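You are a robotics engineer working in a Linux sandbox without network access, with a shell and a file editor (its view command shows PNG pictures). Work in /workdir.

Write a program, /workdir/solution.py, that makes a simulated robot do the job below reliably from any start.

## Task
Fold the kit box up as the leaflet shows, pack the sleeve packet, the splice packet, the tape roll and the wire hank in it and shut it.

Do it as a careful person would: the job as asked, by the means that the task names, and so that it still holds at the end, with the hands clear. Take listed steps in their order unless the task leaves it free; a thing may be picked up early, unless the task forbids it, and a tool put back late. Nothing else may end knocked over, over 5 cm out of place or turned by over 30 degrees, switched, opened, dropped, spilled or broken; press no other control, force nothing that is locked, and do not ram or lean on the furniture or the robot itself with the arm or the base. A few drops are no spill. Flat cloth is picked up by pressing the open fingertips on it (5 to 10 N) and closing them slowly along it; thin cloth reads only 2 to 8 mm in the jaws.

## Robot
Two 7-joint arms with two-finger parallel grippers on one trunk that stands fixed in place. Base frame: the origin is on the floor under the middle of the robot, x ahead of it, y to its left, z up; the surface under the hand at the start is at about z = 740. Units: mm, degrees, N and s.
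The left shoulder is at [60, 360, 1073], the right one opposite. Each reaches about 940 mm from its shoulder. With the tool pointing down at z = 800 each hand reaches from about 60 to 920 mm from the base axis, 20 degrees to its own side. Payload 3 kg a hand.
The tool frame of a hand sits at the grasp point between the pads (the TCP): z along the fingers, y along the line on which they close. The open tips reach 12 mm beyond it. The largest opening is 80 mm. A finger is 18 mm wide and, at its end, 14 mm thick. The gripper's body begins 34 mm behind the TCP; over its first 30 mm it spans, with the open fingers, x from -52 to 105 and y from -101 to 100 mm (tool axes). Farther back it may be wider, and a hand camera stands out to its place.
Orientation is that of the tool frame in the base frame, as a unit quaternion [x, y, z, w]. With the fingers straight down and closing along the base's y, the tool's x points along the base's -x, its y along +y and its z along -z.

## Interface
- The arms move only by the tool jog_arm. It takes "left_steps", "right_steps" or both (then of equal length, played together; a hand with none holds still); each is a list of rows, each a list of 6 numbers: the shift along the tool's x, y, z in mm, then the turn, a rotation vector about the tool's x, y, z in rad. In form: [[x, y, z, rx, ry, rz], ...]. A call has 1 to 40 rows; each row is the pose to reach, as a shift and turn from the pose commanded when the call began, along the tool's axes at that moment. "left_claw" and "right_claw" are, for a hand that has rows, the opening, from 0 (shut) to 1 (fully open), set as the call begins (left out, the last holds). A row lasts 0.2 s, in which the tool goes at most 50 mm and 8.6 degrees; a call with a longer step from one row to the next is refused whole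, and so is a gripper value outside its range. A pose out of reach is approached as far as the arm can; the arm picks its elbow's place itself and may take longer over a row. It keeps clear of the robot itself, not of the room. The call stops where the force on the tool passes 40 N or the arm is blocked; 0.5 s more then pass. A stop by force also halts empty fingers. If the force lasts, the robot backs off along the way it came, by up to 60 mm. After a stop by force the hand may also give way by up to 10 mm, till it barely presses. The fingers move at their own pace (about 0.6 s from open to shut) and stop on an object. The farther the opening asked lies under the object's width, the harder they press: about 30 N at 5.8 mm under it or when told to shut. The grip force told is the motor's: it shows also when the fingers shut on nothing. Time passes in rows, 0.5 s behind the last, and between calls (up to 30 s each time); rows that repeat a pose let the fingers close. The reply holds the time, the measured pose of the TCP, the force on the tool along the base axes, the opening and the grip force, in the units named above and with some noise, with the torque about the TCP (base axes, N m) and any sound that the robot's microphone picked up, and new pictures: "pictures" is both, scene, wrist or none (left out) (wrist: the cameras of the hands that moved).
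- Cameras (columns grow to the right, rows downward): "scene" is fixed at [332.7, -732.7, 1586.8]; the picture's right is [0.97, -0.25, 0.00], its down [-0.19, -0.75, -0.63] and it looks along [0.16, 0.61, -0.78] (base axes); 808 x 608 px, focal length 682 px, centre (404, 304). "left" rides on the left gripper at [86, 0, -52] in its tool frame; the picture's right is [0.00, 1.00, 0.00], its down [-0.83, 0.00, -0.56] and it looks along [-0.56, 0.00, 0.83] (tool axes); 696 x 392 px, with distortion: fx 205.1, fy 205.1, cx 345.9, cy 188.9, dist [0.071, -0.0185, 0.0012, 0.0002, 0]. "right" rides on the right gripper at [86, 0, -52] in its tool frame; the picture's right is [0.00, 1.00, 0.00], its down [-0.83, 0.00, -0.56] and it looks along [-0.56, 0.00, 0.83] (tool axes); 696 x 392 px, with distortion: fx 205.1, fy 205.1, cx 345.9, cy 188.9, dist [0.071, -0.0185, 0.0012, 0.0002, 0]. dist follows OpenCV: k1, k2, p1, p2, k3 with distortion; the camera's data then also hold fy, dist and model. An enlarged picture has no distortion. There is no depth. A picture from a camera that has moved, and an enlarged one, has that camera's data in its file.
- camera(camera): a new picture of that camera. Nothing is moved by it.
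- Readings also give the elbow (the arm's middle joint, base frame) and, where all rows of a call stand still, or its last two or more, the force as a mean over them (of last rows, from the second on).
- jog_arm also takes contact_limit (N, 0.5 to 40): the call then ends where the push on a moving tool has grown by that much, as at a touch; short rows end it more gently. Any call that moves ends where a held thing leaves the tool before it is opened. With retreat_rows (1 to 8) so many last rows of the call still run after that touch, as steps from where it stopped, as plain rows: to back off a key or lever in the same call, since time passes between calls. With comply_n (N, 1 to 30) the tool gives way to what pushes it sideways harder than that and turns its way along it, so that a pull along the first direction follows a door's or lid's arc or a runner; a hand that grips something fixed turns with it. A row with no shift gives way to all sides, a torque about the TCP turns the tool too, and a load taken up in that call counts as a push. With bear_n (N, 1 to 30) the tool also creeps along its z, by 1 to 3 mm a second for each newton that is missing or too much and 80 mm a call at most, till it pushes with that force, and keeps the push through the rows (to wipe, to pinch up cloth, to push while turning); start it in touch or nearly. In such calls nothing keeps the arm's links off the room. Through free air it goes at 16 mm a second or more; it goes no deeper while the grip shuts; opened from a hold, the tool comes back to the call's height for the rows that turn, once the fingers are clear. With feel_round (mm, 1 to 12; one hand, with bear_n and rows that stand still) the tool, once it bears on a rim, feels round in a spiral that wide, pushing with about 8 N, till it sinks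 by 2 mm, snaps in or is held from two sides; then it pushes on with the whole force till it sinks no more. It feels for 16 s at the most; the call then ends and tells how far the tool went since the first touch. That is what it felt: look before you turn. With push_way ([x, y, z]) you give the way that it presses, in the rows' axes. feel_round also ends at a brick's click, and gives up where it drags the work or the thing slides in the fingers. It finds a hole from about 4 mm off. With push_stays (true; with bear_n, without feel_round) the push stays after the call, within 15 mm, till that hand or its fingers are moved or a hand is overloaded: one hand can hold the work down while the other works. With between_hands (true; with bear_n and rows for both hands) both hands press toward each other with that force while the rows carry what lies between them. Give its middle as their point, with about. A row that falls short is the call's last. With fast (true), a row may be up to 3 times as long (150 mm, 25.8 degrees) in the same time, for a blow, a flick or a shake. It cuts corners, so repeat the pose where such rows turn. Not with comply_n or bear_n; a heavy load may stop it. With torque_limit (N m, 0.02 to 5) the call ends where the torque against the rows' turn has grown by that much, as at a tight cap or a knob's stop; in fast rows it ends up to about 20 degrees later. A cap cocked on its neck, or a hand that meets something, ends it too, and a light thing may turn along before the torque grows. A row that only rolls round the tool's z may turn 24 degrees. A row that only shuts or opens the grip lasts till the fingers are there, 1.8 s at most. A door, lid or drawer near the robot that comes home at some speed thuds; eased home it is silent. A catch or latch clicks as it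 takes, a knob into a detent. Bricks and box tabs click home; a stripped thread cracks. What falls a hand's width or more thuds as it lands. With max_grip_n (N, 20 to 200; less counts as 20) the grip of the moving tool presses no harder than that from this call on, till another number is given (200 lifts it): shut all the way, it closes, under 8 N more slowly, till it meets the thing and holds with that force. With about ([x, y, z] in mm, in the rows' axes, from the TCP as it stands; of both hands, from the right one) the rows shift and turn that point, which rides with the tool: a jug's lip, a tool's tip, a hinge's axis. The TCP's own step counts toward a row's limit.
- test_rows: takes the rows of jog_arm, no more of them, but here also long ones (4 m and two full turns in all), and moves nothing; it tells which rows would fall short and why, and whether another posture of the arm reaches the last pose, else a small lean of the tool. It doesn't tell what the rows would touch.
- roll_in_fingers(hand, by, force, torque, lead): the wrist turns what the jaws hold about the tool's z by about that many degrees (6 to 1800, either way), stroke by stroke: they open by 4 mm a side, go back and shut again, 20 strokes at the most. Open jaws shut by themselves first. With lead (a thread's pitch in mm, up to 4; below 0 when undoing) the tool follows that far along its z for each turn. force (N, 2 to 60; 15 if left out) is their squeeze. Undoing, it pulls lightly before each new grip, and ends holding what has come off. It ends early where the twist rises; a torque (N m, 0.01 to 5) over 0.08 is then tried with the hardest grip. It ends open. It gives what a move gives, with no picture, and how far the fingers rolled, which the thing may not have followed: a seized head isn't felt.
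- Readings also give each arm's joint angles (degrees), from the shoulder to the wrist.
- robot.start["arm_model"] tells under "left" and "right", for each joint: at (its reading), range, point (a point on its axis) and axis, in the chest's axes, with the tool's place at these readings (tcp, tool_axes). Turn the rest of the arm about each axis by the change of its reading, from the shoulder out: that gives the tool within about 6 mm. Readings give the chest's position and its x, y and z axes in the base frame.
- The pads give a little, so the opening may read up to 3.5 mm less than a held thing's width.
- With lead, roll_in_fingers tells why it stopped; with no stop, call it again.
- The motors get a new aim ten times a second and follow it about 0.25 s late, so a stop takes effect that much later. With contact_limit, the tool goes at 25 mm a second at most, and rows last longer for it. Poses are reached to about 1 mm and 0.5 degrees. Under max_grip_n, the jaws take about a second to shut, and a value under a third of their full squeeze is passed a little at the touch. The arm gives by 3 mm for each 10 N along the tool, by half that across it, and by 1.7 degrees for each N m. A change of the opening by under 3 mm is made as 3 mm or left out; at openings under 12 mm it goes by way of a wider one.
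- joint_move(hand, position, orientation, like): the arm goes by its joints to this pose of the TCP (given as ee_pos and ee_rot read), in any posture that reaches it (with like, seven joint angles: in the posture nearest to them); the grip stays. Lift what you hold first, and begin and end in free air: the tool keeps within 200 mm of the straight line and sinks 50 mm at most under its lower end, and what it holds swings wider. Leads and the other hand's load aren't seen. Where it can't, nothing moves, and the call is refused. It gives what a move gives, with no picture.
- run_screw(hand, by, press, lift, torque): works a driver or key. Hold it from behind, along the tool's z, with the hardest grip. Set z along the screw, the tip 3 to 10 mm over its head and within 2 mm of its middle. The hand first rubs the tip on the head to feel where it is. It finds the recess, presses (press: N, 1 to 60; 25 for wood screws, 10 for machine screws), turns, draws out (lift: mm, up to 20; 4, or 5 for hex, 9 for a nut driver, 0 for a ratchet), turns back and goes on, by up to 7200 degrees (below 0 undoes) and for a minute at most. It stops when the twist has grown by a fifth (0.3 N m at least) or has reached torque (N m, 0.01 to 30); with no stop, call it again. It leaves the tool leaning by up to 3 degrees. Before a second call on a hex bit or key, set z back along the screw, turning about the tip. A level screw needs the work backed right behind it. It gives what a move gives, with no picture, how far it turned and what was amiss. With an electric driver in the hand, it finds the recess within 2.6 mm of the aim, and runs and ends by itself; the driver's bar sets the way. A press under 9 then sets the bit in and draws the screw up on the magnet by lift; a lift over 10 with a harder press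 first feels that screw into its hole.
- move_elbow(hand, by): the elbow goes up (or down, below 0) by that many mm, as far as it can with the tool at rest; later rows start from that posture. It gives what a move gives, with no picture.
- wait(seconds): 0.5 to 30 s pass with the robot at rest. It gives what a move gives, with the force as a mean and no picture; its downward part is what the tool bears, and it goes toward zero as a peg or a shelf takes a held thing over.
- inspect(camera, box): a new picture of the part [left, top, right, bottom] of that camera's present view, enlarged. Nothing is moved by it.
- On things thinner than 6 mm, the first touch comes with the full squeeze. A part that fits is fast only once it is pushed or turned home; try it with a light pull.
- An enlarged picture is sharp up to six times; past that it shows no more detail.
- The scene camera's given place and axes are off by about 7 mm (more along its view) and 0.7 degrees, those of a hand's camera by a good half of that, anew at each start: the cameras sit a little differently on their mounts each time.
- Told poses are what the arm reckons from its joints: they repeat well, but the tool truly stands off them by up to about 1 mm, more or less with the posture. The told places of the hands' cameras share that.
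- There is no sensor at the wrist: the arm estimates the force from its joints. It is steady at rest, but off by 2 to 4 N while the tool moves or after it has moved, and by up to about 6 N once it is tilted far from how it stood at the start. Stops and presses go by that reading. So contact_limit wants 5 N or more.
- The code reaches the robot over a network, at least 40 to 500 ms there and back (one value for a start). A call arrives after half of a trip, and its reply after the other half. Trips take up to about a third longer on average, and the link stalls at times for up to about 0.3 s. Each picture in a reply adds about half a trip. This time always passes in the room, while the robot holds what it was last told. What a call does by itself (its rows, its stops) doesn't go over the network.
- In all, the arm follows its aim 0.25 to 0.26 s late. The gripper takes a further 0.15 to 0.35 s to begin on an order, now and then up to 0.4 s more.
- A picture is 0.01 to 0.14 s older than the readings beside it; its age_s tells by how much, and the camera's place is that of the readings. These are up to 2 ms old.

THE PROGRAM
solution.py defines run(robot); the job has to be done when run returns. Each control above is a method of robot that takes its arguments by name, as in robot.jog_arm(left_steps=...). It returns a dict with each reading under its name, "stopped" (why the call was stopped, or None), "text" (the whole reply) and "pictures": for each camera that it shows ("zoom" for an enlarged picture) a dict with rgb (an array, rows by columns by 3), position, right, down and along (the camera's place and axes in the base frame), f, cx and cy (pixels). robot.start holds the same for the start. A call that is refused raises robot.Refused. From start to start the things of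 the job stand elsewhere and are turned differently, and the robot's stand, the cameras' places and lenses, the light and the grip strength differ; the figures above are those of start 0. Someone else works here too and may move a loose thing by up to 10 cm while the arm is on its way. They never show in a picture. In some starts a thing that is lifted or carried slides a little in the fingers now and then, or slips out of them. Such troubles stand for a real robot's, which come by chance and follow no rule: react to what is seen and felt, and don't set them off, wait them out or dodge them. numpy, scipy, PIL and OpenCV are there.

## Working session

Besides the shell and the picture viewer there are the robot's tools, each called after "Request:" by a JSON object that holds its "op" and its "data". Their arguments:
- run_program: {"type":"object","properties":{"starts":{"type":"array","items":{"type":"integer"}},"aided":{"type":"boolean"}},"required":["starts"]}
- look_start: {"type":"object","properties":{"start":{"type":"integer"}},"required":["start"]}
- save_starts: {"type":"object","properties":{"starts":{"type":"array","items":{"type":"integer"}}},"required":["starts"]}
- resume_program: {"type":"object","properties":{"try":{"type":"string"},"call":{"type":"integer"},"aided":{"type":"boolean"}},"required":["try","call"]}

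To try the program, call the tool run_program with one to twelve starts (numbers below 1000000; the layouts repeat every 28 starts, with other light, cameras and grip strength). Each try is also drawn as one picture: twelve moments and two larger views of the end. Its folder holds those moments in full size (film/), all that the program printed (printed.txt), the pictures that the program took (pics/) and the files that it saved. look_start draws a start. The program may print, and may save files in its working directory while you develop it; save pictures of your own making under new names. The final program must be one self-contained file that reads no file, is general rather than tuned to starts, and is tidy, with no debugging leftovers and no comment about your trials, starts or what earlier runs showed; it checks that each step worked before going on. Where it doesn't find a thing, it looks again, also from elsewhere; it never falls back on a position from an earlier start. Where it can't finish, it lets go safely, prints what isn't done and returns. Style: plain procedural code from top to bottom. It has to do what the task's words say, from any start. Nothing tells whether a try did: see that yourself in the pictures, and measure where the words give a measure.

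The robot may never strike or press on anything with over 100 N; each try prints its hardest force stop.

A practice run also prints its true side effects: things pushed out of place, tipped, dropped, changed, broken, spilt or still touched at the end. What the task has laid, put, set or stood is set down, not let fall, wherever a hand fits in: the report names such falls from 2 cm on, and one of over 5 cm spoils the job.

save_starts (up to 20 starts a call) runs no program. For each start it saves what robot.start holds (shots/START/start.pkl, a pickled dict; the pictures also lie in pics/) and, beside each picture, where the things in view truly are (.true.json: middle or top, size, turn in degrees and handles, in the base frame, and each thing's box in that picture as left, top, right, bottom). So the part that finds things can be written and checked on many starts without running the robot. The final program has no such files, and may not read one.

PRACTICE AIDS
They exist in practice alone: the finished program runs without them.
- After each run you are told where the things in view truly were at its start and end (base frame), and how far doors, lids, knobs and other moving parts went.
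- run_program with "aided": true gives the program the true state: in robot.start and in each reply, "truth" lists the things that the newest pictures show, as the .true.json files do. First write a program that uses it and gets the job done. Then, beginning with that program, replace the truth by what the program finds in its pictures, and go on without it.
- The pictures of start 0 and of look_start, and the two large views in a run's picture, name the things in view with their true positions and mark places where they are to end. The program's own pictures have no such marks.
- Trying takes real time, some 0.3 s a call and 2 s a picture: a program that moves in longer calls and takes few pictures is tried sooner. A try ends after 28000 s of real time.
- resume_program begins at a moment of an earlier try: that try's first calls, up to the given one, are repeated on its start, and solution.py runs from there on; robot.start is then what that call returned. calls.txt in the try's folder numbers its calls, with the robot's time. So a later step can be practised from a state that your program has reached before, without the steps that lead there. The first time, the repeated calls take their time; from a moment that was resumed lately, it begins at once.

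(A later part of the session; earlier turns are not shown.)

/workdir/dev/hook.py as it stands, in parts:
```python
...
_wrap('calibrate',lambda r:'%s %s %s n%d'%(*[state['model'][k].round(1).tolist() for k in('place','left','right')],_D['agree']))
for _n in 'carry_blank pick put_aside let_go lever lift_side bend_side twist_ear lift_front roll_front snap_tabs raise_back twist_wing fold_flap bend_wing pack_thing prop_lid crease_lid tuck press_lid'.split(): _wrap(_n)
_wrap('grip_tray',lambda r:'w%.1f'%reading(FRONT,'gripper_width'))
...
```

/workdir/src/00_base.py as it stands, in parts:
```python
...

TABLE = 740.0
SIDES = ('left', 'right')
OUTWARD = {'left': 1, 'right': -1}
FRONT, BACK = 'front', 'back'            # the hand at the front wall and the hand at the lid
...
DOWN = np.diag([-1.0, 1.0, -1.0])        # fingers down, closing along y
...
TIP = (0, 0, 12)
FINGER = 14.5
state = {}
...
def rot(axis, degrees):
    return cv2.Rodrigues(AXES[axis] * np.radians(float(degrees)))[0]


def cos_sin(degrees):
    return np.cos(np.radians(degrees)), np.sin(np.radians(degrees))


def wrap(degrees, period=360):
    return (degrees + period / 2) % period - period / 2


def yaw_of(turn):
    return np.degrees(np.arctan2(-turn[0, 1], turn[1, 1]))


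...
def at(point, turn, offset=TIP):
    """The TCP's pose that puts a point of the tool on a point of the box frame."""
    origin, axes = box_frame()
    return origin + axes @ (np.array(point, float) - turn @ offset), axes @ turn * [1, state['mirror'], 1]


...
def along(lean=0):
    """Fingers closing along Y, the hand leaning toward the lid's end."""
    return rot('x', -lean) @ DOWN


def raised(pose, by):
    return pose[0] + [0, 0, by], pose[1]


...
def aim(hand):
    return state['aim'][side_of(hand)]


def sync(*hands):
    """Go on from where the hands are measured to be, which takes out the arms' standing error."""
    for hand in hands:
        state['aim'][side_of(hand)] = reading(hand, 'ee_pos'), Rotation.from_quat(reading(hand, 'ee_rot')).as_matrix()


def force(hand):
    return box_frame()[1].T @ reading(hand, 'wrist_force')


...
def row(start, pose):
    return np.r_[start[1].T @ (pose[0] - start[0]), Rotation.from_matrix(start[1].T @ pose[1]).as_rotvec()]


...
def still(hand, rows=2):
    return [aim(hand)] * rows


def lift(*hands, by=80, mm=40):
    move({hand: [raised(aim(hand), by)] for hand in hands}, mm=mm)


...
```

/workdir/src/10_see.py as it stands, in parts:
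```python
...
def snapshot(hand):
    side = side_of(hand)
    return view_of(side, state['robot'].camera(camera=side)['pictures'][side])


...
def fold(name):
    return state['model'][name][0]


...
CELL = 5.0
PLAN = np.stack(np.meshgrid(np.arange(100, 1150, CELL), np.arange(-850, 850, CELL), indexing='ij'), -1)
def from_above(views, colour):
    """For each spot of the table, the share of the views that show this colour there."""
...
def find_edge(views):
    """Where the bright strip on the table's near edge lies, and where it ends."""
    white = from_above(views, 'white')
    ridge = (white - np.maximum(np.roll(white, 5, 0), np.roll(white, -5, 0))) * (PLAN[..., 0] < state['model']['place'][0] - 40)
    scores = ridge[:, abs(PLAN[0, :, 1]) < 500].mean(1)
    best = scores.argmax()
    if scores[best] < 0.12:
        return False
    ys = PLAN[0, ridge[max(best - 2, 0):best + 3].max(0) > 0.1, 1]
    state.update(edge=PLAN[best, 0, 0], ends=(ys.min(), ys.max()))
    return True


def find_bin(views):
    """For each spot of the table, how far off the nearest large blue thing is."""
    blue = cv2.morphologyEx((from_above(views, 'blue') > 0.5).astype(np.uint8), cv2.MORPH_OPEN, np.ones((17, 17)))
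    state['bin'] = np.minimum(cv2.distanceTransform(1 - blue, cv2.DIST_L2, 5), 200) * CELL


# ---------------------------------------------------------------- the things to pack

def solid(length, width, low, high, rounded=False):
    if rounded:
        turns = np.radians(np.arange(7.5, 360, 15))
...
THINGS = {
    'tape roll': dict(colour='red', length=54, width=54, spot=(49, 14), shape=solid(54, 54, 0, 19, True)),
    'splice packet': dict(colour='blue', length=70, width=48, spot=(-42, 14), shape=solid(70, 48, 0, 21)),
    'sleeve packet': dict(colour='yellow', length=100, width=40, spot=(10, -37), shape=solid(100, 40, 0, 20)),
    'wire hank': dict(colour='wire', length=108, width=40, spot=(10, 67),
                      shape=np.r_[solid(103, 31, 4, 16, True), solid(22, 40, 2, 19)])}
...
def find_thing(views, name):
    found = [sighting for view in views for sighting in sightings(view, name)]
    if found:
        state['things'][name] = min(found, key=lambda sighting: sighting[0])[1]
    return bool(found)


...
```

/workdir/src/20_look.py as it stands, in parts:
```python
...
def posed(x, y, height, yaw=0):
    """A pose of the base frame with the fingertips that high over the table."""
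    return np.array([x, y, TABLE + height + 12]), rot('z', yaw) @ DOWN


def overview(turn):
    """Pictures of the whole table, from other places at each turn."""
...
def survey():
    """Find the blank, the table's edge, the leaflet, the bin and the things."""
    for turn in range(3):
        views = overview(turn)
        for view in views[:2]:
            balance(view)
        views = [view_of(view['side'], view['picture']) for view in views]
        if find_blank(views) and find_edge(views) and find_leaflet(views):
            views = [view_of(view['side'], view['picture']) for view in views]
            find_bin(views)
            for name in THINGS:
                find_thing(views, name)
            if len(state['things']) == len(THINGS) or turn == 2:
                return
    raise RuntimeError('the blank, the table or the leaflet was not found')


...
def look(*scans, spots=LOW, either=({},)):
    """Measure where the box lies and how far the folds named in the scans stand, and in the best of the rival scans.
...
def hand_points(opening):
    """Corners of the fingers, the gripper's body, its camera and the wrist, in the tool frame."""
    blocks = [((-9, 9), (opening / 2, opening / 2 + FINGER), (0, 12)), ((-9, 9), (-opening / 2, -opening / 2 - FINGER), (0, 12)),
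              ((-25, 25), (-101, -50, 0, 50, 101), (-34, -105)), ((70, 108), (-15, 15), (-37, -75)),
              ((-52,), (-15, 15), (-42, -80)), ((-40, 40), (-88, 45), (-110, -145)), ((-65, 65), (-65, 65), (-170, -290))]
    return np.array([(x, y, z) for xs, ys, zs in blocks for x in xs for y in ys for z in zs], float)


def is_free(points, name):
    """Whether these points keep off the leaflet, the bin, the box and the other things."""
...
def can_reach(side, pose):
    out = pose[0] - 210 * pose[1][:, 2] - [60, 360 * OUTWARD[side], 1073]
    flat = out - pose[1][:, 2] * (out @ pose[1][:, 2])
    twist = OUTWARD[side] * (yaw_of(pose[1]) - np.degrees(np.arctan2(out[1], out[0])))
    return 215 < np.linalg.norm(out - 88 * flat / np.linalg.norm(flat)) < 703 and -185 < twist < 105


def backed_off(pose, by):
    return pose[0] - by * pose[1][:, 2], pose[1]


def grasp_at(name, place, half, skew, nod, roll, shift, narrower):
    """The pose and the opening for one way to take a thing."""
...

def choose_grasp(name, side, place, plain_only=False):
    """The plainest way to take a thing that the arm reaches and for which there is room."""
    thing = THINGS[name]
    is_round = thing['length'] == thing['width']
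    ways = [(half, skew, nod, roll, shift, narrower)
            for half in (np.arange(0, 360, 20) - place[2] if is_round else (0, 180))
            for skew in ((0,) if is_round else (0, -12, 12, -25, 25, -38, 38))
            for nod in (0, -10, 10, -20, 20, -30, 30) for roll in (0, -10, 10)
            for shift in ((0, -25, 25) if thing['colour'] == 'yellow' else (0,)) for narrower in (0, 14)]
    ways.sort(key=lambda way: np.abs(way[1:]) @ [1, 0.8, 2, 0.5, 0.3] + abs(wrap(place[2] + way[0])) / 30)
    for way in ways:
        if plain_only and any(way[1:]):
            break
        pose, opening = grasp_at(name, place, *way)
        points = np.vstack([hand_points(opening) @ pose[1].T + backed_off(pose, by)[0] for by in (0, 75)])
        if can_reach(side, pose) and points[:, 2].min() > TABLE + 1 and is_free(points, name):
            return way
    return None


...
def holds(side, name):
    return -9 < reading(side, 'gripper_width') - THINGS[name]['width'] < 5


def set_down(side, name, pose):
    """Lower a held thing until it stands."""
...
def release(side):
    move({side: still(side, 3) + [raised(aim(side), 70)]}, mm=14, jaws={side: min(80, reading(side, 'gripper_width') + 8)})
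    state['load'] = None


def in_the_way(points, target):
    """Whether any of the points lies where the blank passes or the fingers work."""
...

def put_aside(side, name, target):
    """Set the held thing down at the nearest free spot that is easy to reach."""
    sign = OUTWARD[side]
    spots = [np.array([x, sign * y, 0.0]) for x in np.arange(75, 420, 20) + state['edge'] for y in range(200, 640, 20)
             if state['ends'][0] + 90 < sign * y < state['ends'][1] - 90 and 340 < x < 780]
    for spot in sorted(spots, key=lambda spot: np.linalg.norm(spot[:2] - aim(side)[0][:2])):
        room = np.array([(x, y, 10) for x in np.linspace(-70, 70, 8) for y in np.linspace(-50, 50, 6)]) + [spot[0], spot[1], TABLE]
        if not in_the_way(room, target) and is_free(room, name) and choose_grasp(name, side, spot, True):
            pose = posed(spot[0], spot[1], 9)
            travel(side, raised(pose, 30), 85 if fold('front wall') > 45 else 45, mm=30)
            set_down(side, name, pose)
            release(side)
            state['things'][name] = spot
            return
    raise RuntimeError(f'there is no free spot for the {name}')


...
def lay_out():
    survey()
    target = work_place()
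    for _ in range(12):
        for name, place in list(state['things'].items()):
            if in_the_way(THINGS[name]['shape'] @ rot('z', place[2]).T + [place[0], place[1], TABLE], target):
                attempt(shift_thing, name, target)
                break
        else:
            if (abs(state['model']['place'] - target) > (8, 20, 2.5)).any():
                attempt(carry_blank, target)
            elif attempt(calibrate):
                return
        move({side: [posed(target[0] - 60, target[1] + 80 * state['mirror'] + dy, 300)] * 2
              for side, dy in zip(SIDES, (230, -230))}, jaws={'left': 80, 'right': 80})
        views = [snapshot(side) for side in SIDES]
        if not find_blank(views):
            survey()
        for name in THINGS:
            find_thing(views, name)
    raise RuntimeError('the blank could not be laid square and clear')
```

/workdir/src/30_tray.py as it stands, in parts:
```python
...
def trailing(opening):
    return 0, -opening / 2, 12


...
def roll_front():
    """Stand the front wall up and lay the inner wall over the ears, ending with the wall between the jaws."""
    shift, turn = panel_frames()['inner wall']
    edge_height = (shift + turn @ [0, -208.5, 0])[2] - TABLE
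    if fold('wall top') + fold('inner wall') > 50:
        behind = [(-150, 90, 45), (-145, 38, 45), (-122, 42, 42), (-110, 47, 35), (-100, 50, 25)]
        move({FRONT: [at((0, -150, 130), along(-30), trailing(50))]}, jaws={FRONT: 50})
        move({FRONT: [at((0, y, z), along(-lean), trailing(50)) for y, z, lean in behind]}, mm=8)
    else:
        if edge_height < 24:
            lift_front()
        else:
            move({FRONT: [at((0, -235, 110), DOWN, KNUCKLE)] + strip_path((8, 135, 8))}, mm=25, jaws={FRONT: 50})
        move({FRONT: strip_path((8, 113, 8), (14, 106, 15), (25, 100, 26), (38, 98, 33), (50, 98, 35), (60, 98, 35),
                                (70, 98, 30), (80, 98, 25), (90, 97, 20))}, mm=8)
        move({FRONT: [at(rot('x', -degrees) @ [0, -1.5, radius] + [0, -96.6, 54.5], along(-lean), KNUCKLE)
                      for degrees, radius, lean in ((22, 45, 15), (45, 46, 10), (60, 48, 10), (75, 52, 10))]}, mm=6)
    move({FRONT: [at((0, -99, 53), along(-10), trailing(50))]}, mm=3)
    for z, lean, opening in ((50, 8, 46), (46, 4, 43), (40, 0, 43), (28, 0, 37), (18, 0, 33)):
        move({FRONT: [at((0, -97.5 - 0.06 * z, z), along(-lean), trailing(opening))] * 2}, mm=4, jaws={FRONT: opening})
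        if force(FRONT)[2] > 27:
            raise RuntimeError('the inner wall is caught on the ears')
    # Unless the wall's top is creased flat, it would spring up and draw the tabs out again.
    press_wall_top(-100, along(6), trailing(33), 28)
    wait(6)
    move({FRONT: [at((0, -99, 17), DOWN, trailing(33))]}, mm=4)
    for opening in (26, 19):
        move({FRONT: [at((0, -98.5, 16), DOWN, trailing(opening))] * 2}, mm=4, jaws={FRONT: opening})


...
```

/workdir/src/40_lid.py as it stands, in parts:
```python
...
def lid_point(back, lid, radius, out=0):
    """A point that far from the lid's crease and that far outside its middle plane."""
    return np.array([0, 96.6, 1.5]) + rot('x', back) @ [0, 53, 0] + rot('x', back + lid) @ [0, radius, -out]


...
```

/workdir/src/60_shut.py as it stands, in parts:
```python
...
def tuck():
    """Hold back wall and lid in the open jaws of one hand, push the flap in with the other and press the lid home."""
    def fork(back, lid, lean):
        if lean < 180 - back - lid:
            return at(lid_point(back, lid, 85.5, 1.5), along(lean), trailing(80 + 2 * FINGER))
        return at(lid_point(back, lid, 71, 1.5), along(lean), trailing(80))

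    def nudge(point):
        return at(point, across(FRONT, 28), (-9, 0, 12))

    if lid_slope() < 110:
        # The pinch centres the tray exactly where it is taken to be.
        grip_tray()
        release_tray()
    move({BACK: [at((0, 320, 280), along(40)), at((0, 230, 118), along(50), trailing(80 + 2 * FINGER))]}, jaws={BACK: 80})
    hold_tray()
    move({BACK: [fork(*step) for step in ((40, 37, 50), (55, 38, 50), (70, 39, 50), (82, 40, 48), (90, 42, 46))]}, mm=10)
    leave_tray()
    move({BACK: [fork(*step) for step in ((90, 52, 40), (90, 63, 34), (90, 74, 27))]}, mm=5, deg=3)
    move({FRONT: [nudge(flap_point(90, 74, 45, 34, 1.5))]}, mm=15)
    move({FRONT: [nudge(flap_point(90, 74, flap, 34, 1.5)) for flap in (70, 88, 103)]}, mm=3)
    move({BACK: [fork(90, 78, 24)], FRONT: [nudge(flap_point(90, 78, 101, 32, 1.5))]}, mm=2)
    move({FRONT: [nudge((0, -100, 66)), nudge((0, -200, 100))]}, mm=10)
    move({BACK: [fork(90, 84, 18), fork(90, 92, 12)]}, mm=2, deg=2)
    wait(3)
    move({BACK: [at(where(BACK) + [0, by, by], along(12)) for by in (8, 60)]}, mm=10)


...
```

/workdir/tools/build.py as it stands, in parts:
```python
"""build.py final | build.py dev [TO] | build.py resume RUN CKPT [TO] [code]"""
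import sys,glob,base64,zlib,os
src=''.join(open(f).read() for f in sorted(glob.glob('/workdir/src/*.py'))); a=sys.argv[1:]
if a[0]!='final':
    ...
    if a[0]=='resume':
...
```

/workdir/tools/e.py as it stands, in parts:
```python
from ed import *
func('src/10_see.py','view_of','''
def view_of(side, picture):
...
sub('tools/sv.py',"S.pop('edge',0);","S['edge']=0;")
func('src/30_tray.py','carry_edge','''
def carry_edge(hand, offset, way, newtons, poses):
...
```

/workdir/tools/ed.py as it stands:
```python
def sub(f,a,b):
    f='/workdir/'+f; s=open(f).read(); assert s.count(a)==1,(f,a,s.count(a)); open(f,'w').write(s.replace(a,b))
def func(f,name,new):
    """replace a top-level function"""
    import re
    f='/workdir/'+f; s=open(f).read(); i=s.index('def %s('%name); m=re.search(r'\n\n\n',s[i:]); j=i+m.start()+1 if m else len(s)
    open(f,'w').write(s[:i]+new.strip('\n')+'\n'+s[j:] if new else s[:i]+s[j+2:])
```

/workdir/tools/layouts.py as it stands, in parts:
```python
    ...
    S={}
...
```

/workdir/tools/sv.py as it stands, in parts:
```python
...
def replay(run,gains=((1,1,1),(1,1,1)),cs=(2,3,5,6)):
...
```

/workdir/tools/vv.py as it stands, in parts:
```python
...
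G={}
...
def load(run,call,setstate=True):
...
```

```bash
cd /workdir/tools; cp -r ../src ../src_067; python - <<'E'
from ed import *
sub('src/10_see.py',"""    ys = PLAN[0, ridge[max(best - 2, 0):best + 3].max(0) > 0.1, 1]
    state""","""    ys = PLAN[0, ridge[max(best - 2, 0):best + 3].max(0) > 0.1, 1]
    ys = max((ys[(ys >= y) & (ys <= y + TABLE_LENGTH)] for y in ys), key=len)
    state""")
sub('src/00_base.py',"TABLE = 740.0\n","TABLE = 740.0\nTABLE_LENGTH = 1250\n")
func('src/20_look.py','choose_grasp','''
def has_room(side, pose, opening, name):
    """Whether the arm reaches a pose beside a thing, and the hand touches nothing else on its way there."""
    if not can_reach(side, pose):
        return False
    points = np.vstack([hand_points(opening) @ pose[1].T + backed_off(pose, by)[0] for by in (0, 75)])
    return points[:, 2].min() > TABLE + 1 and is_free(points, name)


def awkwardness(way):
    return np.abs(way[1:]) @ [1, 0.8, 2, 0.5, 0.3]


def choose_grasp(name, side, place, most=70):
    """The plainest way to take a thing for which there is room."""
    thing = THINGS[name]
    is_round = thing['length'] == thing['width']
    ways = [(half, skew, nod, roll, shift, narrower)
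            for half in (np.arange(0, 360, 20) - place[2] if is_round else (0, 180))
            for skew in ((0,) if is_round else (0, -12, 12, -25, 25, -38, 38))
            for nod in (0, -10, 10, -20, 20, -30, 30) for roll in (0, -10, 10)
            for shift in ((0, -25, 25) if thing['colour'] == 'yellow' else (0,)) for narrower in (0, 14)]
    for way in sorted(ways, key=lambda way: awkwardness(way) + abs(wrap(place[2] + way[0])) / 30):
        if awkwardness(way) <= most and has_room(side, *grasp_at(name, place, *way), name):
            return way
    return None


def footprint(name, place, margin=0):
    """Points all over the patch of table that a thing covers at a place, and that far around it."""
    long, wide = (THINGS[name][size] / 2 + margin for size in ('length', 'width'))
    points = [(x, y, 10) for x in np.linspace(-long, long, 7) for y in np.linspace(-wide, wide, 5)]
    return points @ rot('z', place[2]).T + [place[0], place[1], TABLE]


def may_lie(name, place, margin):
    x, y, _ = footprint(name, place, 25).T
    return x.min() > state['edge'] and state['ends'][0] < y.min() and y.max() < state['ends'][1] and is_free(footprint(name, place, margin), name)
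''')
func('src/20_look.py','pick','''
def push_clear(name, side):
    """With the fingers shut, push a thing that there is no room to take to where there is."""
    place, pushes = state['things'][name], []
    for bearing in range(0, 360, 45):
        way = rot('z', place[2] + bearing)[:, 0]
        grasp = may_lie(name, place + 55 * way, 5) and choose_grasp(name, side, place + 55 * way)
        behind = -(THINGS[name]['shape'] @ rot('z', bearing))[:, 0].min()
        for yaw, nod, roll in itertools.product(range(0, 360, 30), (0, -15, -30), (0, -20, 20)) if grasp else ():
            turn = rot('y', nod) @ rot('x', roll) @ rot('z', place[2] + bearing + yaw) @ DOWN
            finger = np.abs(cos_sin(yaw)) @ [9, FINGER]
            poses = [((gone - behind - finger) * way + [place[0], place[1], TABLE + 12] - turn @ TIP, turn) for gone in (-10, 55)]
            if all(has_room(side, pose, 0, name) for pose in poses):
                pushes.append((awkwardness(grasp) + bearing % 90 + (abs(wrap(yaw, 180)) - nod + abs(roll)) / 2 + abs(yaw_of(turn)) / 10, poses))
    if not pushes:
        raise RuntimeError(f'there is no room to take the {name}')
    _, (start, end) = min(pushes, key=lambda push: push[0])
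    travel(side, backed_off(start, 75), 130, jaws={side: 0})
    if not move({side: [start]}, mm=5, contact_limit=10):
        move({side: [end]}, mm=5, contact_limit=10)
        state['things'][name] = place + (end[0] - start[0]) * [0.85, 0.85, 0]
    move({side: [backed_off((aim(side)[0] + 0.1 * (start[0] - aim(side)[0]), start[1]), by) for by in (0, 75)]}, mm=15)


def look_closely(name, side, over):
    """A highlight may hide a thing from one spot, so others close by are tried as well."""
    for shift in ((0, 0, 0), (-60, 60, 25), (-60, -60, 25)):
        pose = over[0] + shift, over[1]
        if not any(shift) or has_room(side, pose, 80, name):
            move({side: [pose] * 2}, jaws={side: 80})
            if find_thing([snapshot(side)], name):
                move({side: [over] * 2})
                sync(side)
                return True
    return False


def pick(name):
    """Take a thing up after a close look. Gives the hand, and whether it holds the thing squarely."""
    misses = 0
    for _ in range(10):
        if name not in state['things']:
            if misses > 2:
                break
            find_thing(overview(misses), name)
            misses += 1
            continue
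        place = state['things'][name]
        side = 'left' if place[1] > state['model']['place'][1] else 'right'
        way = choose_grasp(name, side, place)
        if way is None:
            push_clear(name, side)
            continue
        over = backed_off(grasp_at(name, place, *way)[0], 75)
        if np.linalg.norm(row(aim(side), over) * [1, 1, 1, 80, 80, 80]) > 60:
            travel(side, over, 130, jaws={side: 80})
        if not look_closely(name, side, over):
            del state['things'][name]
            continue
        seen = state['things'][name]
        seen[2] = place[2] + wrap(seen[2] - place[2], 180) * (THINGS[name]['length'] != THINGS[name]['width'])
        if np.abs(seen - place).max() > 6:
            continue
        pose, opening = grasp_at(name, seen, *way)
        move({side: [backed_off(pose, 28)]}, mm=15, jaws={side: opening})
        if not move({side: [pose]}, mm=5, contact_limit=10):
            move({side: still(side, 1)}, jaws={side: 0}, max_grip_n=20)
            if holds(side, name):
                state['load'] = side
                lift(side, by=30, mm=10)
                return side, not any(way[2:4])
        move({side: still(side) + [backed_off(pose, 75)]}, mm=20, jaws={side: opening})
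    raise RuntimeError(f'the {name} was not found or not gripped')
''')
func('src/20_look.py','put_aside','''
def put_aside(side, name, target):
    """Set the held thing down at the nearest free spot that is easy to reach."""
    spots = [np.array([x, OUTWARD[side] * y, 0.0]) for x in range(340, 830, 15) for y in range(200, 640, 15)]
    for spot in sorted(spots, key=lambda spot: np.linalg.norm(spot[:2] - aim(side)[0][:2])):
        if may_lie(name, spot, 30) and not in_the_way(footprint(name, spot, 14), target) and choose_grasp(name, side, spot + [10, 0, 0], 0):
            pose = posed(spot[0], spot[1], 9)
            travel(side, raised(pose, 30), 85 if fold('front wall') > 45 else 45, mm=30)
            set_down(side, name, pose)
            release(side)
            state['things'][name] = spot
            return
    raise RuntimeError(f'there is no free spot for the {name}')
''')
sub('src/20_look.py',"in_the_way(THINGS[name]['shape'] @ rot('z', place[2]).T + [place[0], place[1], TABLE], target)","in_the_way(footprint(name, place), target)")
sub('src/60_shut.py',"""        if lean < 180 - back - lid:
            return at(lid_point(back, lid, 85.5, 1.5), along(lean), trailing(80 + 2 * FINGER))
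        return at(lid_point(back, lid, 71, 1.5), along(lean), trailing(80))
""","""        # Starting low on the lid keeps the rear finger under the back wall's top edge, on which it would catch.
        radius = np.interp(lid, (42, 70), (65, 71))
        outer = FINGER * (lean < 180 - back - lid)
        return at(lid_point(back, lid, radius + outer, 1.5), along(lean), trailing(80 + 2 * outer))
""")
sub('src/60_shut.py',"(82, 40, 48), (90, 42, 46))","(82, 40, 50), (90, 42, 50))")
sub('src/60_shut.py',"""((90, 52, 40), (90, 63, 34), (90, 74, 27))]}, mm=5, deg=3)
""","""((90, 52, 42), (90, 63, 34), (90, 74, 27))]}, mm=5, deg=3)
    if force(BACK)[2] > 18:
        raise RuntimeError('the lid is caught on its way down')
""")
sub('src/30_tray.py',"(40, 0, 43), (28, 0, 37)","(38, 4, 43), (27, 4, 37)")
E
cat > sim.py <<'E'
"""plan all picks offline from the surveyed states: sim.py N_PERTURB"""
from vv import *
import time,collections
from layouts import layouts
S=G['state']; seen=set(); rng=np.random.default_rng(0); N=collections.Counter()
def stub():
    def travel(side,pose,*a,**k): S['aim'][side]=pose
    def move(paths,*a,**k):
        for h,p in paths.items(): S['aim'][G['side_of'](h)]=p[-1]
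    G.update(travel=travel,move=move,look_closely=lambda *a:True,holds=lambda *a:True,release=lambda *a:0,stand_by=lambda *a:0)
stub(); pc=G['push_clear']; cg=G['choose_grasp']; O=[]
def push(n,s): p=S['things'][n]; pc(n,s); O.append('PUSH%s'%(S['things'][n]-p)[:2].round().astype(int))
G['push_clear']=push
for d in sorted(glob.glob('/workdir/runs/0[5-9]*'),reverse=True):
    k=int(d.split('start')[1])%28; f=sorted(glob.glob(d+'/c00*_lay_out.pkl'))
    if k in seen or len(f)<2: continue
    seen.add(k)
    for trial in range(int(sys.argv[1])+1):
        S.update(pickle.load(open(f[1],'rb'))); lo=max(S['ends'][0],-730) if k!=10 else -680; S['ends']=(lo,lo+1245); O.clear(); t0=time.time()
        if trial:
            n=list(S['things'])[rng.integers(len(S['things']))]
            for _ in range(50):
                a=rng.uniform(0,7); p=S['things'][n]+[*rng.uniform(40,100)*np.array([np.cos(a),np.sin(a)]),rng.uniform(-20,20)]
                if G['may_lie'](n,p,0): S['things'][n]=p; O.append('moved %s %s'%(n[:3],p.round())); break
        try:
            target=G['work_place']()
            for n in list(S['things']):
                if G['in_the_way'](G['footprint'](n,S['things'][n]),target): G['shift_thing'](n,target); O.append(n[:3]+'>%s'%S['things'][n][:2].astype(int))
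            target[0]=np.clip(target[0],min(480,target[0]+45),max(550,S['edge']+105)); G['expect']({'place':target,'front wall':90}); O.append('|')
            for n in G['THINGS']:
                if n not in S['things']: continue
                for i in range(3):
                    if G['in_tray'](n): break
                    G['pack_thing'](n); O.append(n[:3])
            ok=True
        except RuntimeError as e: O.append('FAIL '+str(e)); ok=False
        N[trial>0,ok]+=1
        if not ok or not trial: print(k,*O,'%.1fs'%(time.time()-t0))
print(N)
E
python sim.py 12
```

```text
5 | tap spl FAIL there is no room to take the sleeve packet 0.6s
5 moved wir [807. 248.  89.] | tap spl FAIL there is no room to take the sleeve packet 0.6s
5 moved sle [ 953. -465.  164.] | tap spl FAIL there is no room to take the sleeve packet 0.6s
5 moved wir [744. 149. 121.] wir>[790 200] | tap spl FAIL there is no room to take the sleeve packet 0.6s
5 moved sle [ 966. -411.  141.] | tap spl FAIL there is no room to take the sleeve packet 0.5s
5 moved wir [851. 294. 110.] | tap spl FAIL there is no room to take the sleeve packet 0.5s
5 moved wir [776. 227. 117.] | tap spl FAIL there is no room to take the sleeve packet 0.5s
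5 moved wir [770. 178. 108.] | tap spl FAIL there is no room to take the sleeve packet 0.5s
5 moved sle [ 934. -397.  162.] | tap spl FAIL there is no room to take the sleeve packet 0.5s
5 moved wir [772. 267. 102.] | tap spl FAIL there is no room to take the sleeve packet 0.5s
5 moved wir [874. 205. 113.] | tap spl FAIL there is no room to take the sleeve packet 0.5s
5 moved spl [ 799. -507.   67.] | tap spl FAIL there is no room to take the sleeve packet 0.5s
6 tap>[820 245] wir>[730 380] | tap spl sle wir 0.1s
7 spl>[ 475 -455] sle>[ 595 -455] wir>[550 455] | tap spl sle wir 0.1s
4 spl>[ 730 -365] wir>[790 200] | tap spl sle wir 0.1s
2 tap>[430 470] spl>[ 535 -380] | tap spl sle wir 0.1s
0 sle>[ 625 -365] | tap spl sle wir 0.1s
22 tap>[745 365] spl>[ 520 -410] wir>[535 455] | tap spl sle sle wir 0.1s
9 tap>[625 380] spl>[745 200] wir>[430 455] | tap spl sle wir 0.2s
1 tap>[670 365] | tap spl sle wir 0.0s
20 wir>[610 455] | tap tap spl sle wir 0.1s
13 spl>[ 565 -380] sle>[ 355 -365] | tap tap spl sle wir 0.1s
3 sle>[ 580 -440] wir>[490 455] | tap spl sle wir 0.1s
3 moved spl [ 919. -478.   71.] sle>[ 580 -440] wir>[490 455] | tap FAIL there is no room to take the splice packet 0.2s
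12 sle>[ 565 -380] wir>[355 440] | tap spl sle sle sle wir 0.1s
Counter({(True, True): 144, (True, False): 12, (False, True): 12, (False, False): 1})
```

```bash
cd /workdir/tools; python - <<'E'
from vv import *
globals().update({k:v for k,v in G.items() if k[0]!='_'})
S=G['state']; S.update(pickle.load(open(sorted(glob.glob('/workdir/runs/067_start61/c04*_pack.pkl'))[1],'rb'))); S['ends']=(-730,520)
name='sleeve packet'; side='right'; place=np.array([870,-407,160.]); print(S['things'],S['leaflet'])
for b in range(0,360,45):
    way=rot('z',place[2]+b)[:,0]; sp=place+55*way
    print(b,sp.round(),may_lie(name,sp,5),choose_grasp(name,side,sp),choose_grasp(name,side,sp,999))
print(np.round(S['bin'][130:190:6,50:110:6]))
for x in range(800,980,20): print(x,[n for n in (0,-10,-20,-30) if can_reach(side,grasp_at(name,np.array([x,-450,0.]),0,0,n,0,0,0)[0])])
E
```

```text
{'tape roll': array([ 6.03367484e+02, -6.26323395e+01,  4.27465361e-01]), 'sleeve packet': array([ 873.48584183, -416.97348169,  159.58879351]), 'wire hank': array([829.3364901 , 200.82401511, 110.72940772]), 'splice packet': array([ 5.11296604e+02, -6.40357044e+01,  4.71697703e-01])} [np.float64(780.0), np.float64(-100.0), -8]
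0 [ 818. -388.  160.] True None (180, 38, -20, 10, 0, 0)
45 [ 820. -430.  160.] True (180, 0, 0, 10, 0, 0) (180, 0, 0, 10, 0, 0)
90 [ 851. -459.  160.] True (180, 0, -10, 0, 0, 0) (180, 0, -10, 0, 0, 0)
135 [ 893. -457.  160.] True (180, 0, -20, 0, 0, 0) (180, 0, -20, 0, 0, 0)
180 [ 922. -426.  160.] True None None
225 [ 920. -384.  160.] True None None
270 [ 889. -355.  160.] False None None
315 [ 847. -357.  160.] False None None
[[1000. 1000. 1000. 1000. 1000. 1000. 1000. 1000. 1000. 1000.]
 [1000. 1000. 1000. 1000. 1000. 1000. 1000. 1000. 1000. 1000.]
 [1000. 1000. 1000. 1000. 1000. 1000. 1000. 1000. 1000. 1000.]
 [1000. 1000. 1000. 1000. 1000. 1000. 1000. 1000. 1000. 1000.]
 [1000. 1000. 1000. 1000. 1000. 1000. 1000. 1000. 1000. 1000.]
 [1000. 1000. 1000. 1000. 1000. 1000. 1000. 1000. 1000. 1000.]
 [1000. 1000. 1000. 1000. 1000. 1000. 1000. 1000. 1000. 1000.]
 [1000. 1000. 1000. 1000. 1000. 1000. 1000. 1000. 1000. 1000.]
 [1000. 1000. 1000. 1000. 1000. 1000. 1000. 1000. 1000. 1000.]
 [1000. 1000. 1000. 1000. 1000. 1000. 1000. 1000. 1000. 1000.]]
800 [0, -10, -20, -30]
820 [0, -10, -20, -30]
840 [-10, -20, -30]
860 [-10, -20, -30]
880 [-20, -30]
900 [-20, -30]
920 [-30]
940 []
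960 []
```

```bash
cd /workdir/tools; python - <<'E'
from vv import *
globals().update({k:v for k,v in G.items() if k[0]!='_'})
S=G['state']; S.update(pickle.load(open(sorted(glob.glob('/workdir/runs/067_start61/c04*_pack.pkl'))[1],'rb'))); S['ends']=(-730,520)
name='sleeve packet'; side='right'; place=np.array([870,-407,160.]); b=90; way=rot('z',250)[:,0]
for yaw in (0,180):
  for nod in (-15,-22,-30):
    for roll in (0,10,20):
        turn=rot('y',nod)@rot('x',roll)@rot('z',250+yaw)@DOWN
        P=[((g-29)*way+[870,-407,752]-turn@TIP,turn) for g in (-10,55)]
        pts=hand_points(0)@turn.T+P[0][0]
        print(yaw,nod,roll,round(yaw_of(turn)),[can_reach(side,p) for p in P],round(pts[:,2].min()-740),is_free(pts,name))
for d in sorted(glob.glob('/workdir/runs/06[0-7]*')):
    f=sorted(glob.glob(d+'/c00*_lay_out.pkl'))
    if len(f)>1:
        s=pickle.load(open(f[1],'rb')); m=s['bin']==0; print(d[14:],s['edge'],s['ends'][0],m.any() and (PLAN[m].min(0),PLAN[m].max(0)))
E
```

```text
0 -15 0 -111 [np.False_, np.False_] 8 False
0 -15 10 -110 [np.False_, np.True_] 7 False
0 -15 20 -109 [np.True_, np.True_] 7 False
0 -22 0 -111 [np.False_, np.False_] 6 False
0 -22 10 -111 [np.False_, np.True_] 5 False
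0 -22 20 -109 [np.True_, np.True_] 5 False
0 -30 0 -113 [np.False_, np.False_] 0 False
0 -30 10 -112 [np.False_, np.True_] 1 False
0 -30 20 -110 [np.True_, np.True_] 1 False
180 -15 0 69 [np.True_, np.True_] 8 False
180 -15 10 70 [np.True_, np.True_] 7 False
180 -15 20 71 [np.True_, np.True_] 7 False
180 -22 0 69 [np.True_, np.True_] 6 False
180 -22 10 69 [np.True_, np.True_] 5 False
180 -22 20 71 [np.True_, np.True_] 5 False
180 -30 0 67 [np.True_, np.True_] 0 False
180 -30 10 68 [np.True_, np.True_] 1 False
180 -30 20 70 [np.True_, np.True_] -2 True
060_start31 400.0 -665.0 (array([ 960., -710.]), array([1145., -515.]))
060_start33 405.0 -715.0 (array([ 920., -665.]), array([1090., -560.]))
060_start41 260.0 -520.0 (array([ 770., -550.]), array([1035., -360.]))
062_start37 355.0 -670.0 (array([ 865., -740.]), array([1145., -510.]))
062_start48 450.0 -630.0 (array([ 980., -700.]), array([1145., -465.]))
062_start50 455.0 -625.0 (array([ 990., -680.]), array([1145., -460.]))
062_start61 405.0 -730.0 False
066_start113 350.0 -620.0 (array([ 865., -600.]), array([1130., -440.]))
066_start149 350.0 -675.0 (array([1000., -605.]), array([1100., -510.]))
066_start50 455.0 -625.0 (array([ 990., -680.]), array([1145., -455.]))
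066_start61 405.0 -730.0 False
067_start112 355.0 -570.0 (array([ 865., -680.]), array([1145., -395.]))
067_start114 260.0 -565.0 (array([ 760., -540.]), array([1000., -400.]))
067_start116 405.0 -675.0 (array([ 920., -725.]), array([1145., -515.]))
067_start119 405.0 -620.0 (array([ 930., -710.]), array([1145., -455.]))
067_start146 455.0 -730.0 False
067_start61 405.0 -730.0 False
```

```bash
cd /workdir/tools; python - <<'E'
from ed import *
sub('src/20_look.py',"(0, -15, -30), (0, -20, 20))","(0, -15, -27), (0, -15, 15, -26, 26))")
sub('src/20_look.py',"for gone in (-10, 55)","for gone in (-8, 55)")
func('src/10_see.py','find_bin','''
def find_bin(views):
    """For each spot of the table, how far off the nearest blue thing other than the splice packet is."""
    blue = from_above(views, 'blue') > 0.3
    packet = state['things'].get('splice packet')
    if packet is not None:
        blue &= np.linalg.norm(PLAN - packet[:2], axis=2) > 75
    blue = cv2.morphologyEx(blue.astype(np.uint8), cv2.MORPH_OPEN, np.ones((19, 19) if packet is None else (9, 9)))
    state['bin'] = np.minimum(cv2.distanceTransform(1 - blue, cv2.DIST_L2, 5), 200) * CELL
''')
sub('src/20_look.py',"""            find_bin(views)
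            for name in THINGS:
                find_thing(views, name)
""","""            for name in THINGS:
                find_thing(views, name)
            find_bin(views)
""")
E
python - <<'E'
from sv import *
import io,contextlib
for d in sorted(glob.glob('/workdir/runs/06[0267]*')):
    with contextlib.redirect_stdout(io.StringIO()): replay(d[14:])
    s=G['state']; n,l,st,_=cv2.connectedComponentsWithStats((s['bin']==0).astype(np.uint8)); P=G['PLAN']
    print(d[14:],s['edge'],np.array(s['ends']),[(int(P[l==i].min(0)[0]-s['edge']),int(P[l==i].min(0)[1]-s['ends'][0]),int(P[l==i].max(0)[1]-s['ends'][0])) for i in range(1,n)])
E
python sim.py 20
```

```text
060_start31 400.0 [-665.  575.] [(510, -185, 155)]
060_start33 410.0 [-715.  520.] [(505, 45, 160), (525, -35, 5)]
060_start41 255.0 [-520.  720.] [(495, -30, 205)]
062_start37 355.0 [-670.  575.] [(505, -75, 160)]
062_start48 450.0 [-630.  615.] [(500, -190, 195)]
062_start50 455.0 [-625.  625.] [(510, -140, 175)]
062_start61 405.0 [-730.  520.] [(630, -15, 50), (640, 95, 150)]
066_start113 350.0 [-620.  620.] [(495, -195, 195)]
066_start149 350.0 [-675.  570.] [(515, -120, 165), (590, 30, 170)]
066_start50 455.0 [-625.  625.] [(510, -140, 175)]
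066_start61 405.0 [-730.  520.] [(630, -15, 50), (640, 90, 150)]
067_start112 355.0 [-570.  680.] [(495, -115, 200)]
067_start114 260.0 [-565.  675.] [(495, -15, 190), (565, -215, -150)]
067_start116 405.0 [-675.  570.] [(515, -175, 165)]
067_start119 405.0 [-620.  615.] [(510, -135, 180)]
067_start146 455.0 [-730.  520.] [(500, -100, 170)]
067_start61 405.0 [-730.  520.] [(635, -15, 50), (640, 95, 150)]
5 | tap spl PUSH[-19 -50] sle sle wir 0.6s
5 moved sle [ 953. -465.  164.] | tap spl FAIL there is no room to take the sleeve packet 0.7s
5 moved sle [ 966. -411.  141.] | tap spl FAIL there is no room to take the sleeve packet 0.5s
5 moved sle [ 934. -397.  162.] | tap spl FAIL there is no room to take the sleeve packet 0.6s
5 moved sle [ 935. -390.  147.] | tap spl FAIL there is no room to take the sleeve packet 0.5s
6 tap>[820 245] wir>[730 380] | tap spl sle wir 0.1s
7 spl>[ 475 -455] sle>[ 595 -455] wir>[550 455] | tap spl sle wir 0.1s
4 spl>[ 730 -365] wir>[790 200] | tap spl sle wir 0.1s
2 tap>[430 470] spl>[ 535 -380] | tap spl sle wir 0.1s
0 sle>[ 625 -365] | tap spl sle wir 0.1s
22 tap>[745 365] spl>[ 520 -410] wir>[535 455] | tap spl sle sle wir 0.1s
9 tap>[625 380] spl>[745 200] wir>[430 455] | tap spl sle wir 0.1s
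1 tap>[670 365] | tap spl sle wir 0.1s
20 wir>[610 455] | tap tap spl sle wir 0.1s
20 moved tap [934. 318.  34.] wir>[610 455] | FAIL there is no room to take the tape roll 0.5s
13 spl>[ 565 -380] sle>[ 355 -365] | tap tap spl sle wir 0.1s
3 sle>[ 580 -440] wir>[490 455] | tap spl sle wir 0.1s
12 sle>[ 565 -380] wir>[355 440] | tap spl sle sle sle wir 0.1s
Counter({(True, True): 255, (False, True): 13, (True, False): 5})
```

```bash
cd /workdir/tools; python - <<'E'
from ed import *
sub('src/20_look.py',"""        if may_lie(name, spot, 30) and not in_the_way(footprint(name, spot, 14), target) and choose_grasp(name, side, spot + [10, 0, 0], 0):
""","""        clear = may_lie(name, spot, 30) and not in_the_way(footprint(name, spot, 14), target)
        if clear and all(choose_grasp(name, side, spot + [off, off * OUTWARD[side], 0], 0) for off in (-7, 7)):
""")
sub('src/20_look.py',"(0, -10, 10, -20, 20, -30, 30)","(0, -10, 10, -20, 20, -30, 30, -42)")
E
python sim.py 20 | grep -E "FAIL|^12|^6|Coun"; cd ..; sed -i "s/for _n in 'carry_blank pick/for _n in 'push_clear carry_blank pick/" dev/hook.py; python tools/build.py resume 067_start61 388 shut_lid "state['ends']=(-730,520); pack(); shut_lid()" || ls runs/067_start61/c03*
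```

```text
5 moved sle [ 953. -465.  164.] | tap spl FAIL there is no room to take the sleeve packet 0.7s
5 moved sle [ 966. -411.  141.] | tap spl FAIL there is no room to take the sleeve packet 0.5s
5 moved sle [ 934. -397.  162.] | tap spl FAIL there is no room to take the sleeve packet 0.7s
5 moved sle [ 935. -390.  147.] | tap spl FAIL there is no room to take the sleeve packet 0.6s
6 tap>[820 245] wir>[730 380] | tap spl sle wir 0.1s
20 moved tap [934. 318.  34.] wir>[610 455] | FAIL there is no room to take the tape roll 0.4s
12 sle>[ 565 -380] wir>[355 440] | tap spl sle sle wir 0.2s
Counter({(True, True): 255, (False, True): 13, (True, False): 5})
runs/067_start61/c0334_shape_lid.pkl
runs/067_start61/c0351_shape_lid.pkl
runs/067_start61/c0368_pack.pkl
runs/067_start61/c0370_pack.pkl
runs/067_start61/c0389_pack.pklTraceback (most recent call last):
  File "/workdir/tools/build.py", line 7, in <module>
    d=glob.glob('/workdir/runs/%s*'%a[1])[0]; f=sorted(glob.glob(d+('/c%04d_*.pkl'%int(a[2]) if a[2].isdigit() else '/c[0-9]*_%s.pkl'%a[2])))[-1 if a[2].isdigit() else 0]; call=int(os.path.basename(f)[1:5]); fr=os.path.basename(f)[6:-4]
                                                ~~~~~~~~~~~~~~~~~~~~~~~~~~~~~~~~~~~~~~~~~~~~~~~~~~~~~~~~~~~~~~~~~~~~~~~~~~~~~~~~~~~~~~~~~~~~~^^^^^^^^^^^^^^^^^^^^^^^^^^^^^
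IndexError: list index out of range
```

```bash
cd /workdir; sed -i 's/-30, 30, -42)/-30, 30)/' src/20_look.py; python tools/build.py resume 067_start61 389 shut_lid "state['ends']=(-730,520); pack(); shut_lid()"
```

```text
resume 067_start61 389
```

Request:
{"op": "resume_program", "data": {"try": "067_start61", "call": 389, "aided": true}}

```text
start 61: the program crashed; ended at 1318 s after 263 calls; force stops 0; side effects: none; picture: runs/068_start61/film.png
truly, at the start (base frame, mm): kit box middle [563.0, -153.0, 741.0], turned 3.0 degrees; sleeve packet middle [869.0, -411.0, 750.0], turned -21.0 degrees; kit box inside top [563.0, -152.0, 743.0], turned 3.0 degrees; splice packet middle [721.0, -553.0, 750.0], turned 56.0 degrees; tape roll middle [724.0, 359.0, 749.0], turned -77.0 degrees; wire hank middle [831.0, 207.0, 750.0], turned -71.0 degrees; kit box lid middle [549.0, 88.0, 741.0], turned to 0.0 degrees (shut 90.0, open 0.0); kit box inner wall middle [573.0, -336.0, 741.0], turned to -0.0 degrees (shut 90.0, open 0.0); kit box lid flap middle [543.0, 201.0, 741.0], turned to 0.0 degrees (shut 90.0, open 0.0); kit box wall top middle [571.0, -306.0, 741.0], turned to -0.0 degrees (shut 90.0, open 0.0); kit box left lid wing middle [442.0, 85.0, 741.0], turned to 0.0 degrees (shut 90.0, open 0.0); kit box right lid wing middle [657.0, 97.0, 741.0], turned to 0.0 degrees (shut 90.0, open 0.0); kit box front wall middle [569.0, -276.0, 741.0], turned to -0.0 degrees (shut 90.0, open 0.0); kit box back wall middle [556.0, -30.0, 741.0], turned to -0.0 degrees (shut 90.0, open 0.0); kit box left front ear middle [452.0, -282.0, 741.0], turned to -0.0 degrees (shut 90.0, open 0.0); kit box left back ear middle [438.0, -37.0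, 741.0], turned to 0.0 degrees (shut 90.0, open 0.0)
truly, at the end (base frame, mm): kit box middle [554.0, -79.0, 741.0], turned 1.0 degrees; sleeve packet middle [880.0, -400.0, 750.0], turned -19.0 degrees; kit box inside top [554.0, -78.0, 743.0], turned 1.0 degrees; splice packet middle [509.0, -65.0, 753.0], turned 0.0 degrees; tape roll middle [603.0, -64.0, 752.0], turned -76.0 degrees; wire hank middle [831.0, 207.0, 750.0], turned -71.0 degrees; kit box wall top middle [555.0, -173.0, 795.0], turned to 89.0 degrees (shut 90.0, open 0.0); kit box front wall middle [555.0, -176.0, 768.0], turned to 89.5 degrees (shut 90.0, open 0.0); kit box inner wall middle [555.0, -169.0, 769.0], turned to 90.2 degrees (shut 90.0, open 0.0); kit box left front ear middle [493.0, -173.0, 768.0], turned to 89.6 degrees (shut 90.0, open 0.0); kit box right front ear middle [618.0, -172.0, 768.0], turned to 89.6 degrees (shut 90.0, open 0.0); kit box lid middle [552.0, 162.0, 742.0], turned to -1.3 degrees (shut 90.0, open 0.0); kit box left lid wing middle [464.0, 165.0, 763.0], turned to 88.4 degrees (shut 90.0, open 0.0); kit box right lid wing middle [639.0, 166.0, 763.0], turned to 88.8 degrees (shut 90.0, open 0.0); kit box back wall middle [553.0, 44.0, 742.0], turned to 1.2 degrees (shut 90.0, open 0.0); kit box right back ear middle [616.0, 16.0, 768.0], turned to 86.6 degrees (shut 90.0, open 0.0)
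truly, parts that move: kit box lid turns from 90 (shut) to 0 (open) degrees: 0 at the start, -1.6 to 10.9 on the way, -1.3 at the end; kit box inner wall turns from 90 (shut) to 0 (open) degrees: -0 at the start, -0.1 to 111 on the way, 90.2 at the end; kit box lid flap turns from 90 (shut) to 0 (open) degrees: 0 at the start, -12.1 to 99.7 on the way, 58.2 at the end; kit box wall top turns from 90 (shut) to 0 (open) degrees: -0 at the start, -0.1 to 96.4 on the way, 89 at the end; kit box left lid wing turns from 90 (shut) to 0 (open) degrees: 0 at the start, 0 to 151.4 on the way, 88.4 at the end; kit box right lid wing turns from 90 (shut) to 0 (open) degrees: 0 at the start, 0 to 152 on the way, 88.8 at the end; kit box front wall turns from 90 (shut) to 0 (open) degrees: -0 at the start, -2.1 to 92.2 on the way, 89.5 at the end; kit box back wall turns from 90 (shut) to 0 (open) degrees: -0 at the start, -0.6 to 8.7 on the way, 1.2 at the end
Traceback (most recent call last):
  File "solution.py", line 1704, in run
    if _CODE: return exec(_CODE,globals())
                     ~~~~^^^^^^^^^^^^^^^^^
  File "<string>", line 1, in <module>
  File "solution.py", line 1667, in wrapped
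    try: r=f(*a,**k)
           ~^^^^^^^^
  File "solution.py", line 1504, in pack
    raise RuntimeError('the ' + ' and the '.join(todo) + ' could not be packed')
RuntimeError: the sleeve packet and the wire hank could not be packed
```

```bash
cd /workdir; awk '$1<=470' runs/068_start61/log.txt | grep -vE "find_thing +(tape|wire)|look|let_go" | cut -c1-190 | sed 's/, / /g; s/\.0//g; s/d\[1 -1 1\]//' | uniq -w 26 | head -40; grep push_clear runs/068_start61/trace.txt | sed 's/|b.*//' | head -12
```

```text
393  787 choose_grasp splice packet right [722 -561 59] [0 0 0 0 0 0] Ls=89 Lf=90 Rf=90 F=90 T=89 I=90 L=-1 Lw=88 Rw=89 Fl=58 
396  791 find_thing  splice packet MISS 
398  793 find_thing  splice packet [721 -551 56] err[0 -2 0] 
399  795 choose_grasp splice packet right [721 -551 56] [0 0 0 0 0 0] 
401  796 find_thing  splice packet MISS 
403  798 find_thing  splice packet [721 -551 56] err[0 -2 0] 
408  806 pick splice packet  
410  816   STOP row 13 (right hand): changed by as much as was aske
413  823 pack_thing splice packet  Rs=89 Lb=90 Rb=87 B=1 
416  826 find_thing  splice packet [506 -61 -1] err[3 -4 1] d[1 -2 1]
416  826 find_thing  sleeve packet MISS d[1 -2 1]
420  838 choose_grasp sleeve packet right [873 -417 160] None d[1 -2 1]
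422  847   STOP row 15 (right hand): changed by as much as was aske
423  849 push_clear sleeve packet right  d[1 -2 1]
423  849 choose_grasp sleeve packet right [873 -417 160] None d[1 -2 1]
425  857   STOP row 15 (right hand): changed by as much as was aske
426  859 push_clear sleeve packet right  d[1 -2 1]
426  859 choose_grasp sleeve packet right [873 -417 160] None d[1 -2 1]
428  868   STOP row 15 (right hand): changed by as much as was aske
429  870 push_clear sleeve packet right  d[1 -2 1]
429  870 choose_grasp sleeve packet right [873 -417 160] None d[1 -2 1]
431  879   STOP row 15 (right hand): changed by as much as was aske
432  881 push_clear sleeve packet right  d[1 -2 1]
432  881 choose_grasp sleeve packet right [873 -417 160] None d[1 -2 1]
434  889   STOP row 15 (right hand): changed by as much as was aske
435  891 push_clear sleeve packet right  d[1 -2 1]
435  891 choose_grasp sleeve packet right [873 -417 160] None d[1 -2 1]
437  900   STOP row 15 (right hand): changed by as much as was aske
438  902 push_clear sleeve packet right  d[1 -2 1]
438  902 choose_grasp sleeve packet right [873 -417 160] None d[1 -2 1]
440  911   STOP row 15 (right hand): changed by as much as was aske
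441  913 push_clear sleeve packet right  d[1 -2 1]
441  913 choose_grasp sleeve packet right [873 -417 160] None d[1 -2 1]
443  922   STOP row 15 (right hand): changed by as much as was aske
444  924 push_clear sleeve packet right  d[1 -2 1]
444  924 choose_grasp sleeve packet right [873 -417 160] None d[1 -2 1]
446  932   STOP row 15 (right hand): changed by as much as was aske
447  934 push_clear sleeve packet right  d[1 -2 1]
447  934 choose_grasp sleeve packet right [873 -417 160] None d[1 -2 1]
449  943   STOP row 15 (right hand): changed by as much as was aske
422 847 push_clear d[1 -2 1] |f [328.5 -310.4 25.3] F[1 -1 2] w0.0 
423 849 push_clear d[1 -2 1] |f [309.1 -329.7 92.0] F[0 0 3] w0.0 
425 857 push_clear d[1 -2 1] |f [327.5 -310.9 25.3] F[4 0 3] w0.0 
426 859 push_clear d[1 -2 1] |f [307.8 -330.2 91.9] F[1 1 3] w0.0 
428 868 push_clear d[1 -2 1] |f [327.8 -311.9 25.2] F[2 1 5] w0.0 
429 870 push_clear d[1 -2 1] |f [307.9 -330.2 92.4] F[2 0 1] w0.0 
431 879 push_clear d[1 -2 1] |f [327.2 -309.5 25.3] F[3 0 4] w0.0 
432 881 push_clear d[1 -2 1] |f [306.6 -329.7 92.2] F[1 1 2] w0.0 
434 889 push_clear d[1 -2 1] |f [327.7 -311.2 25.1] F[3 -1 4] w0.0 
435 891 push_clear d[1 -2 1] |f [307.5 -330.5 91.8] F[0 0 2] w0.0 
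437 900 push_clear d[1 -2 1] |f [327.2 -310.3 25.1] F[1 2 6] w0.0 
438 902 push_clear d[1 -2 1] |f [307.4 -330.7 92.2] F[3 0 3] w0.0 
```

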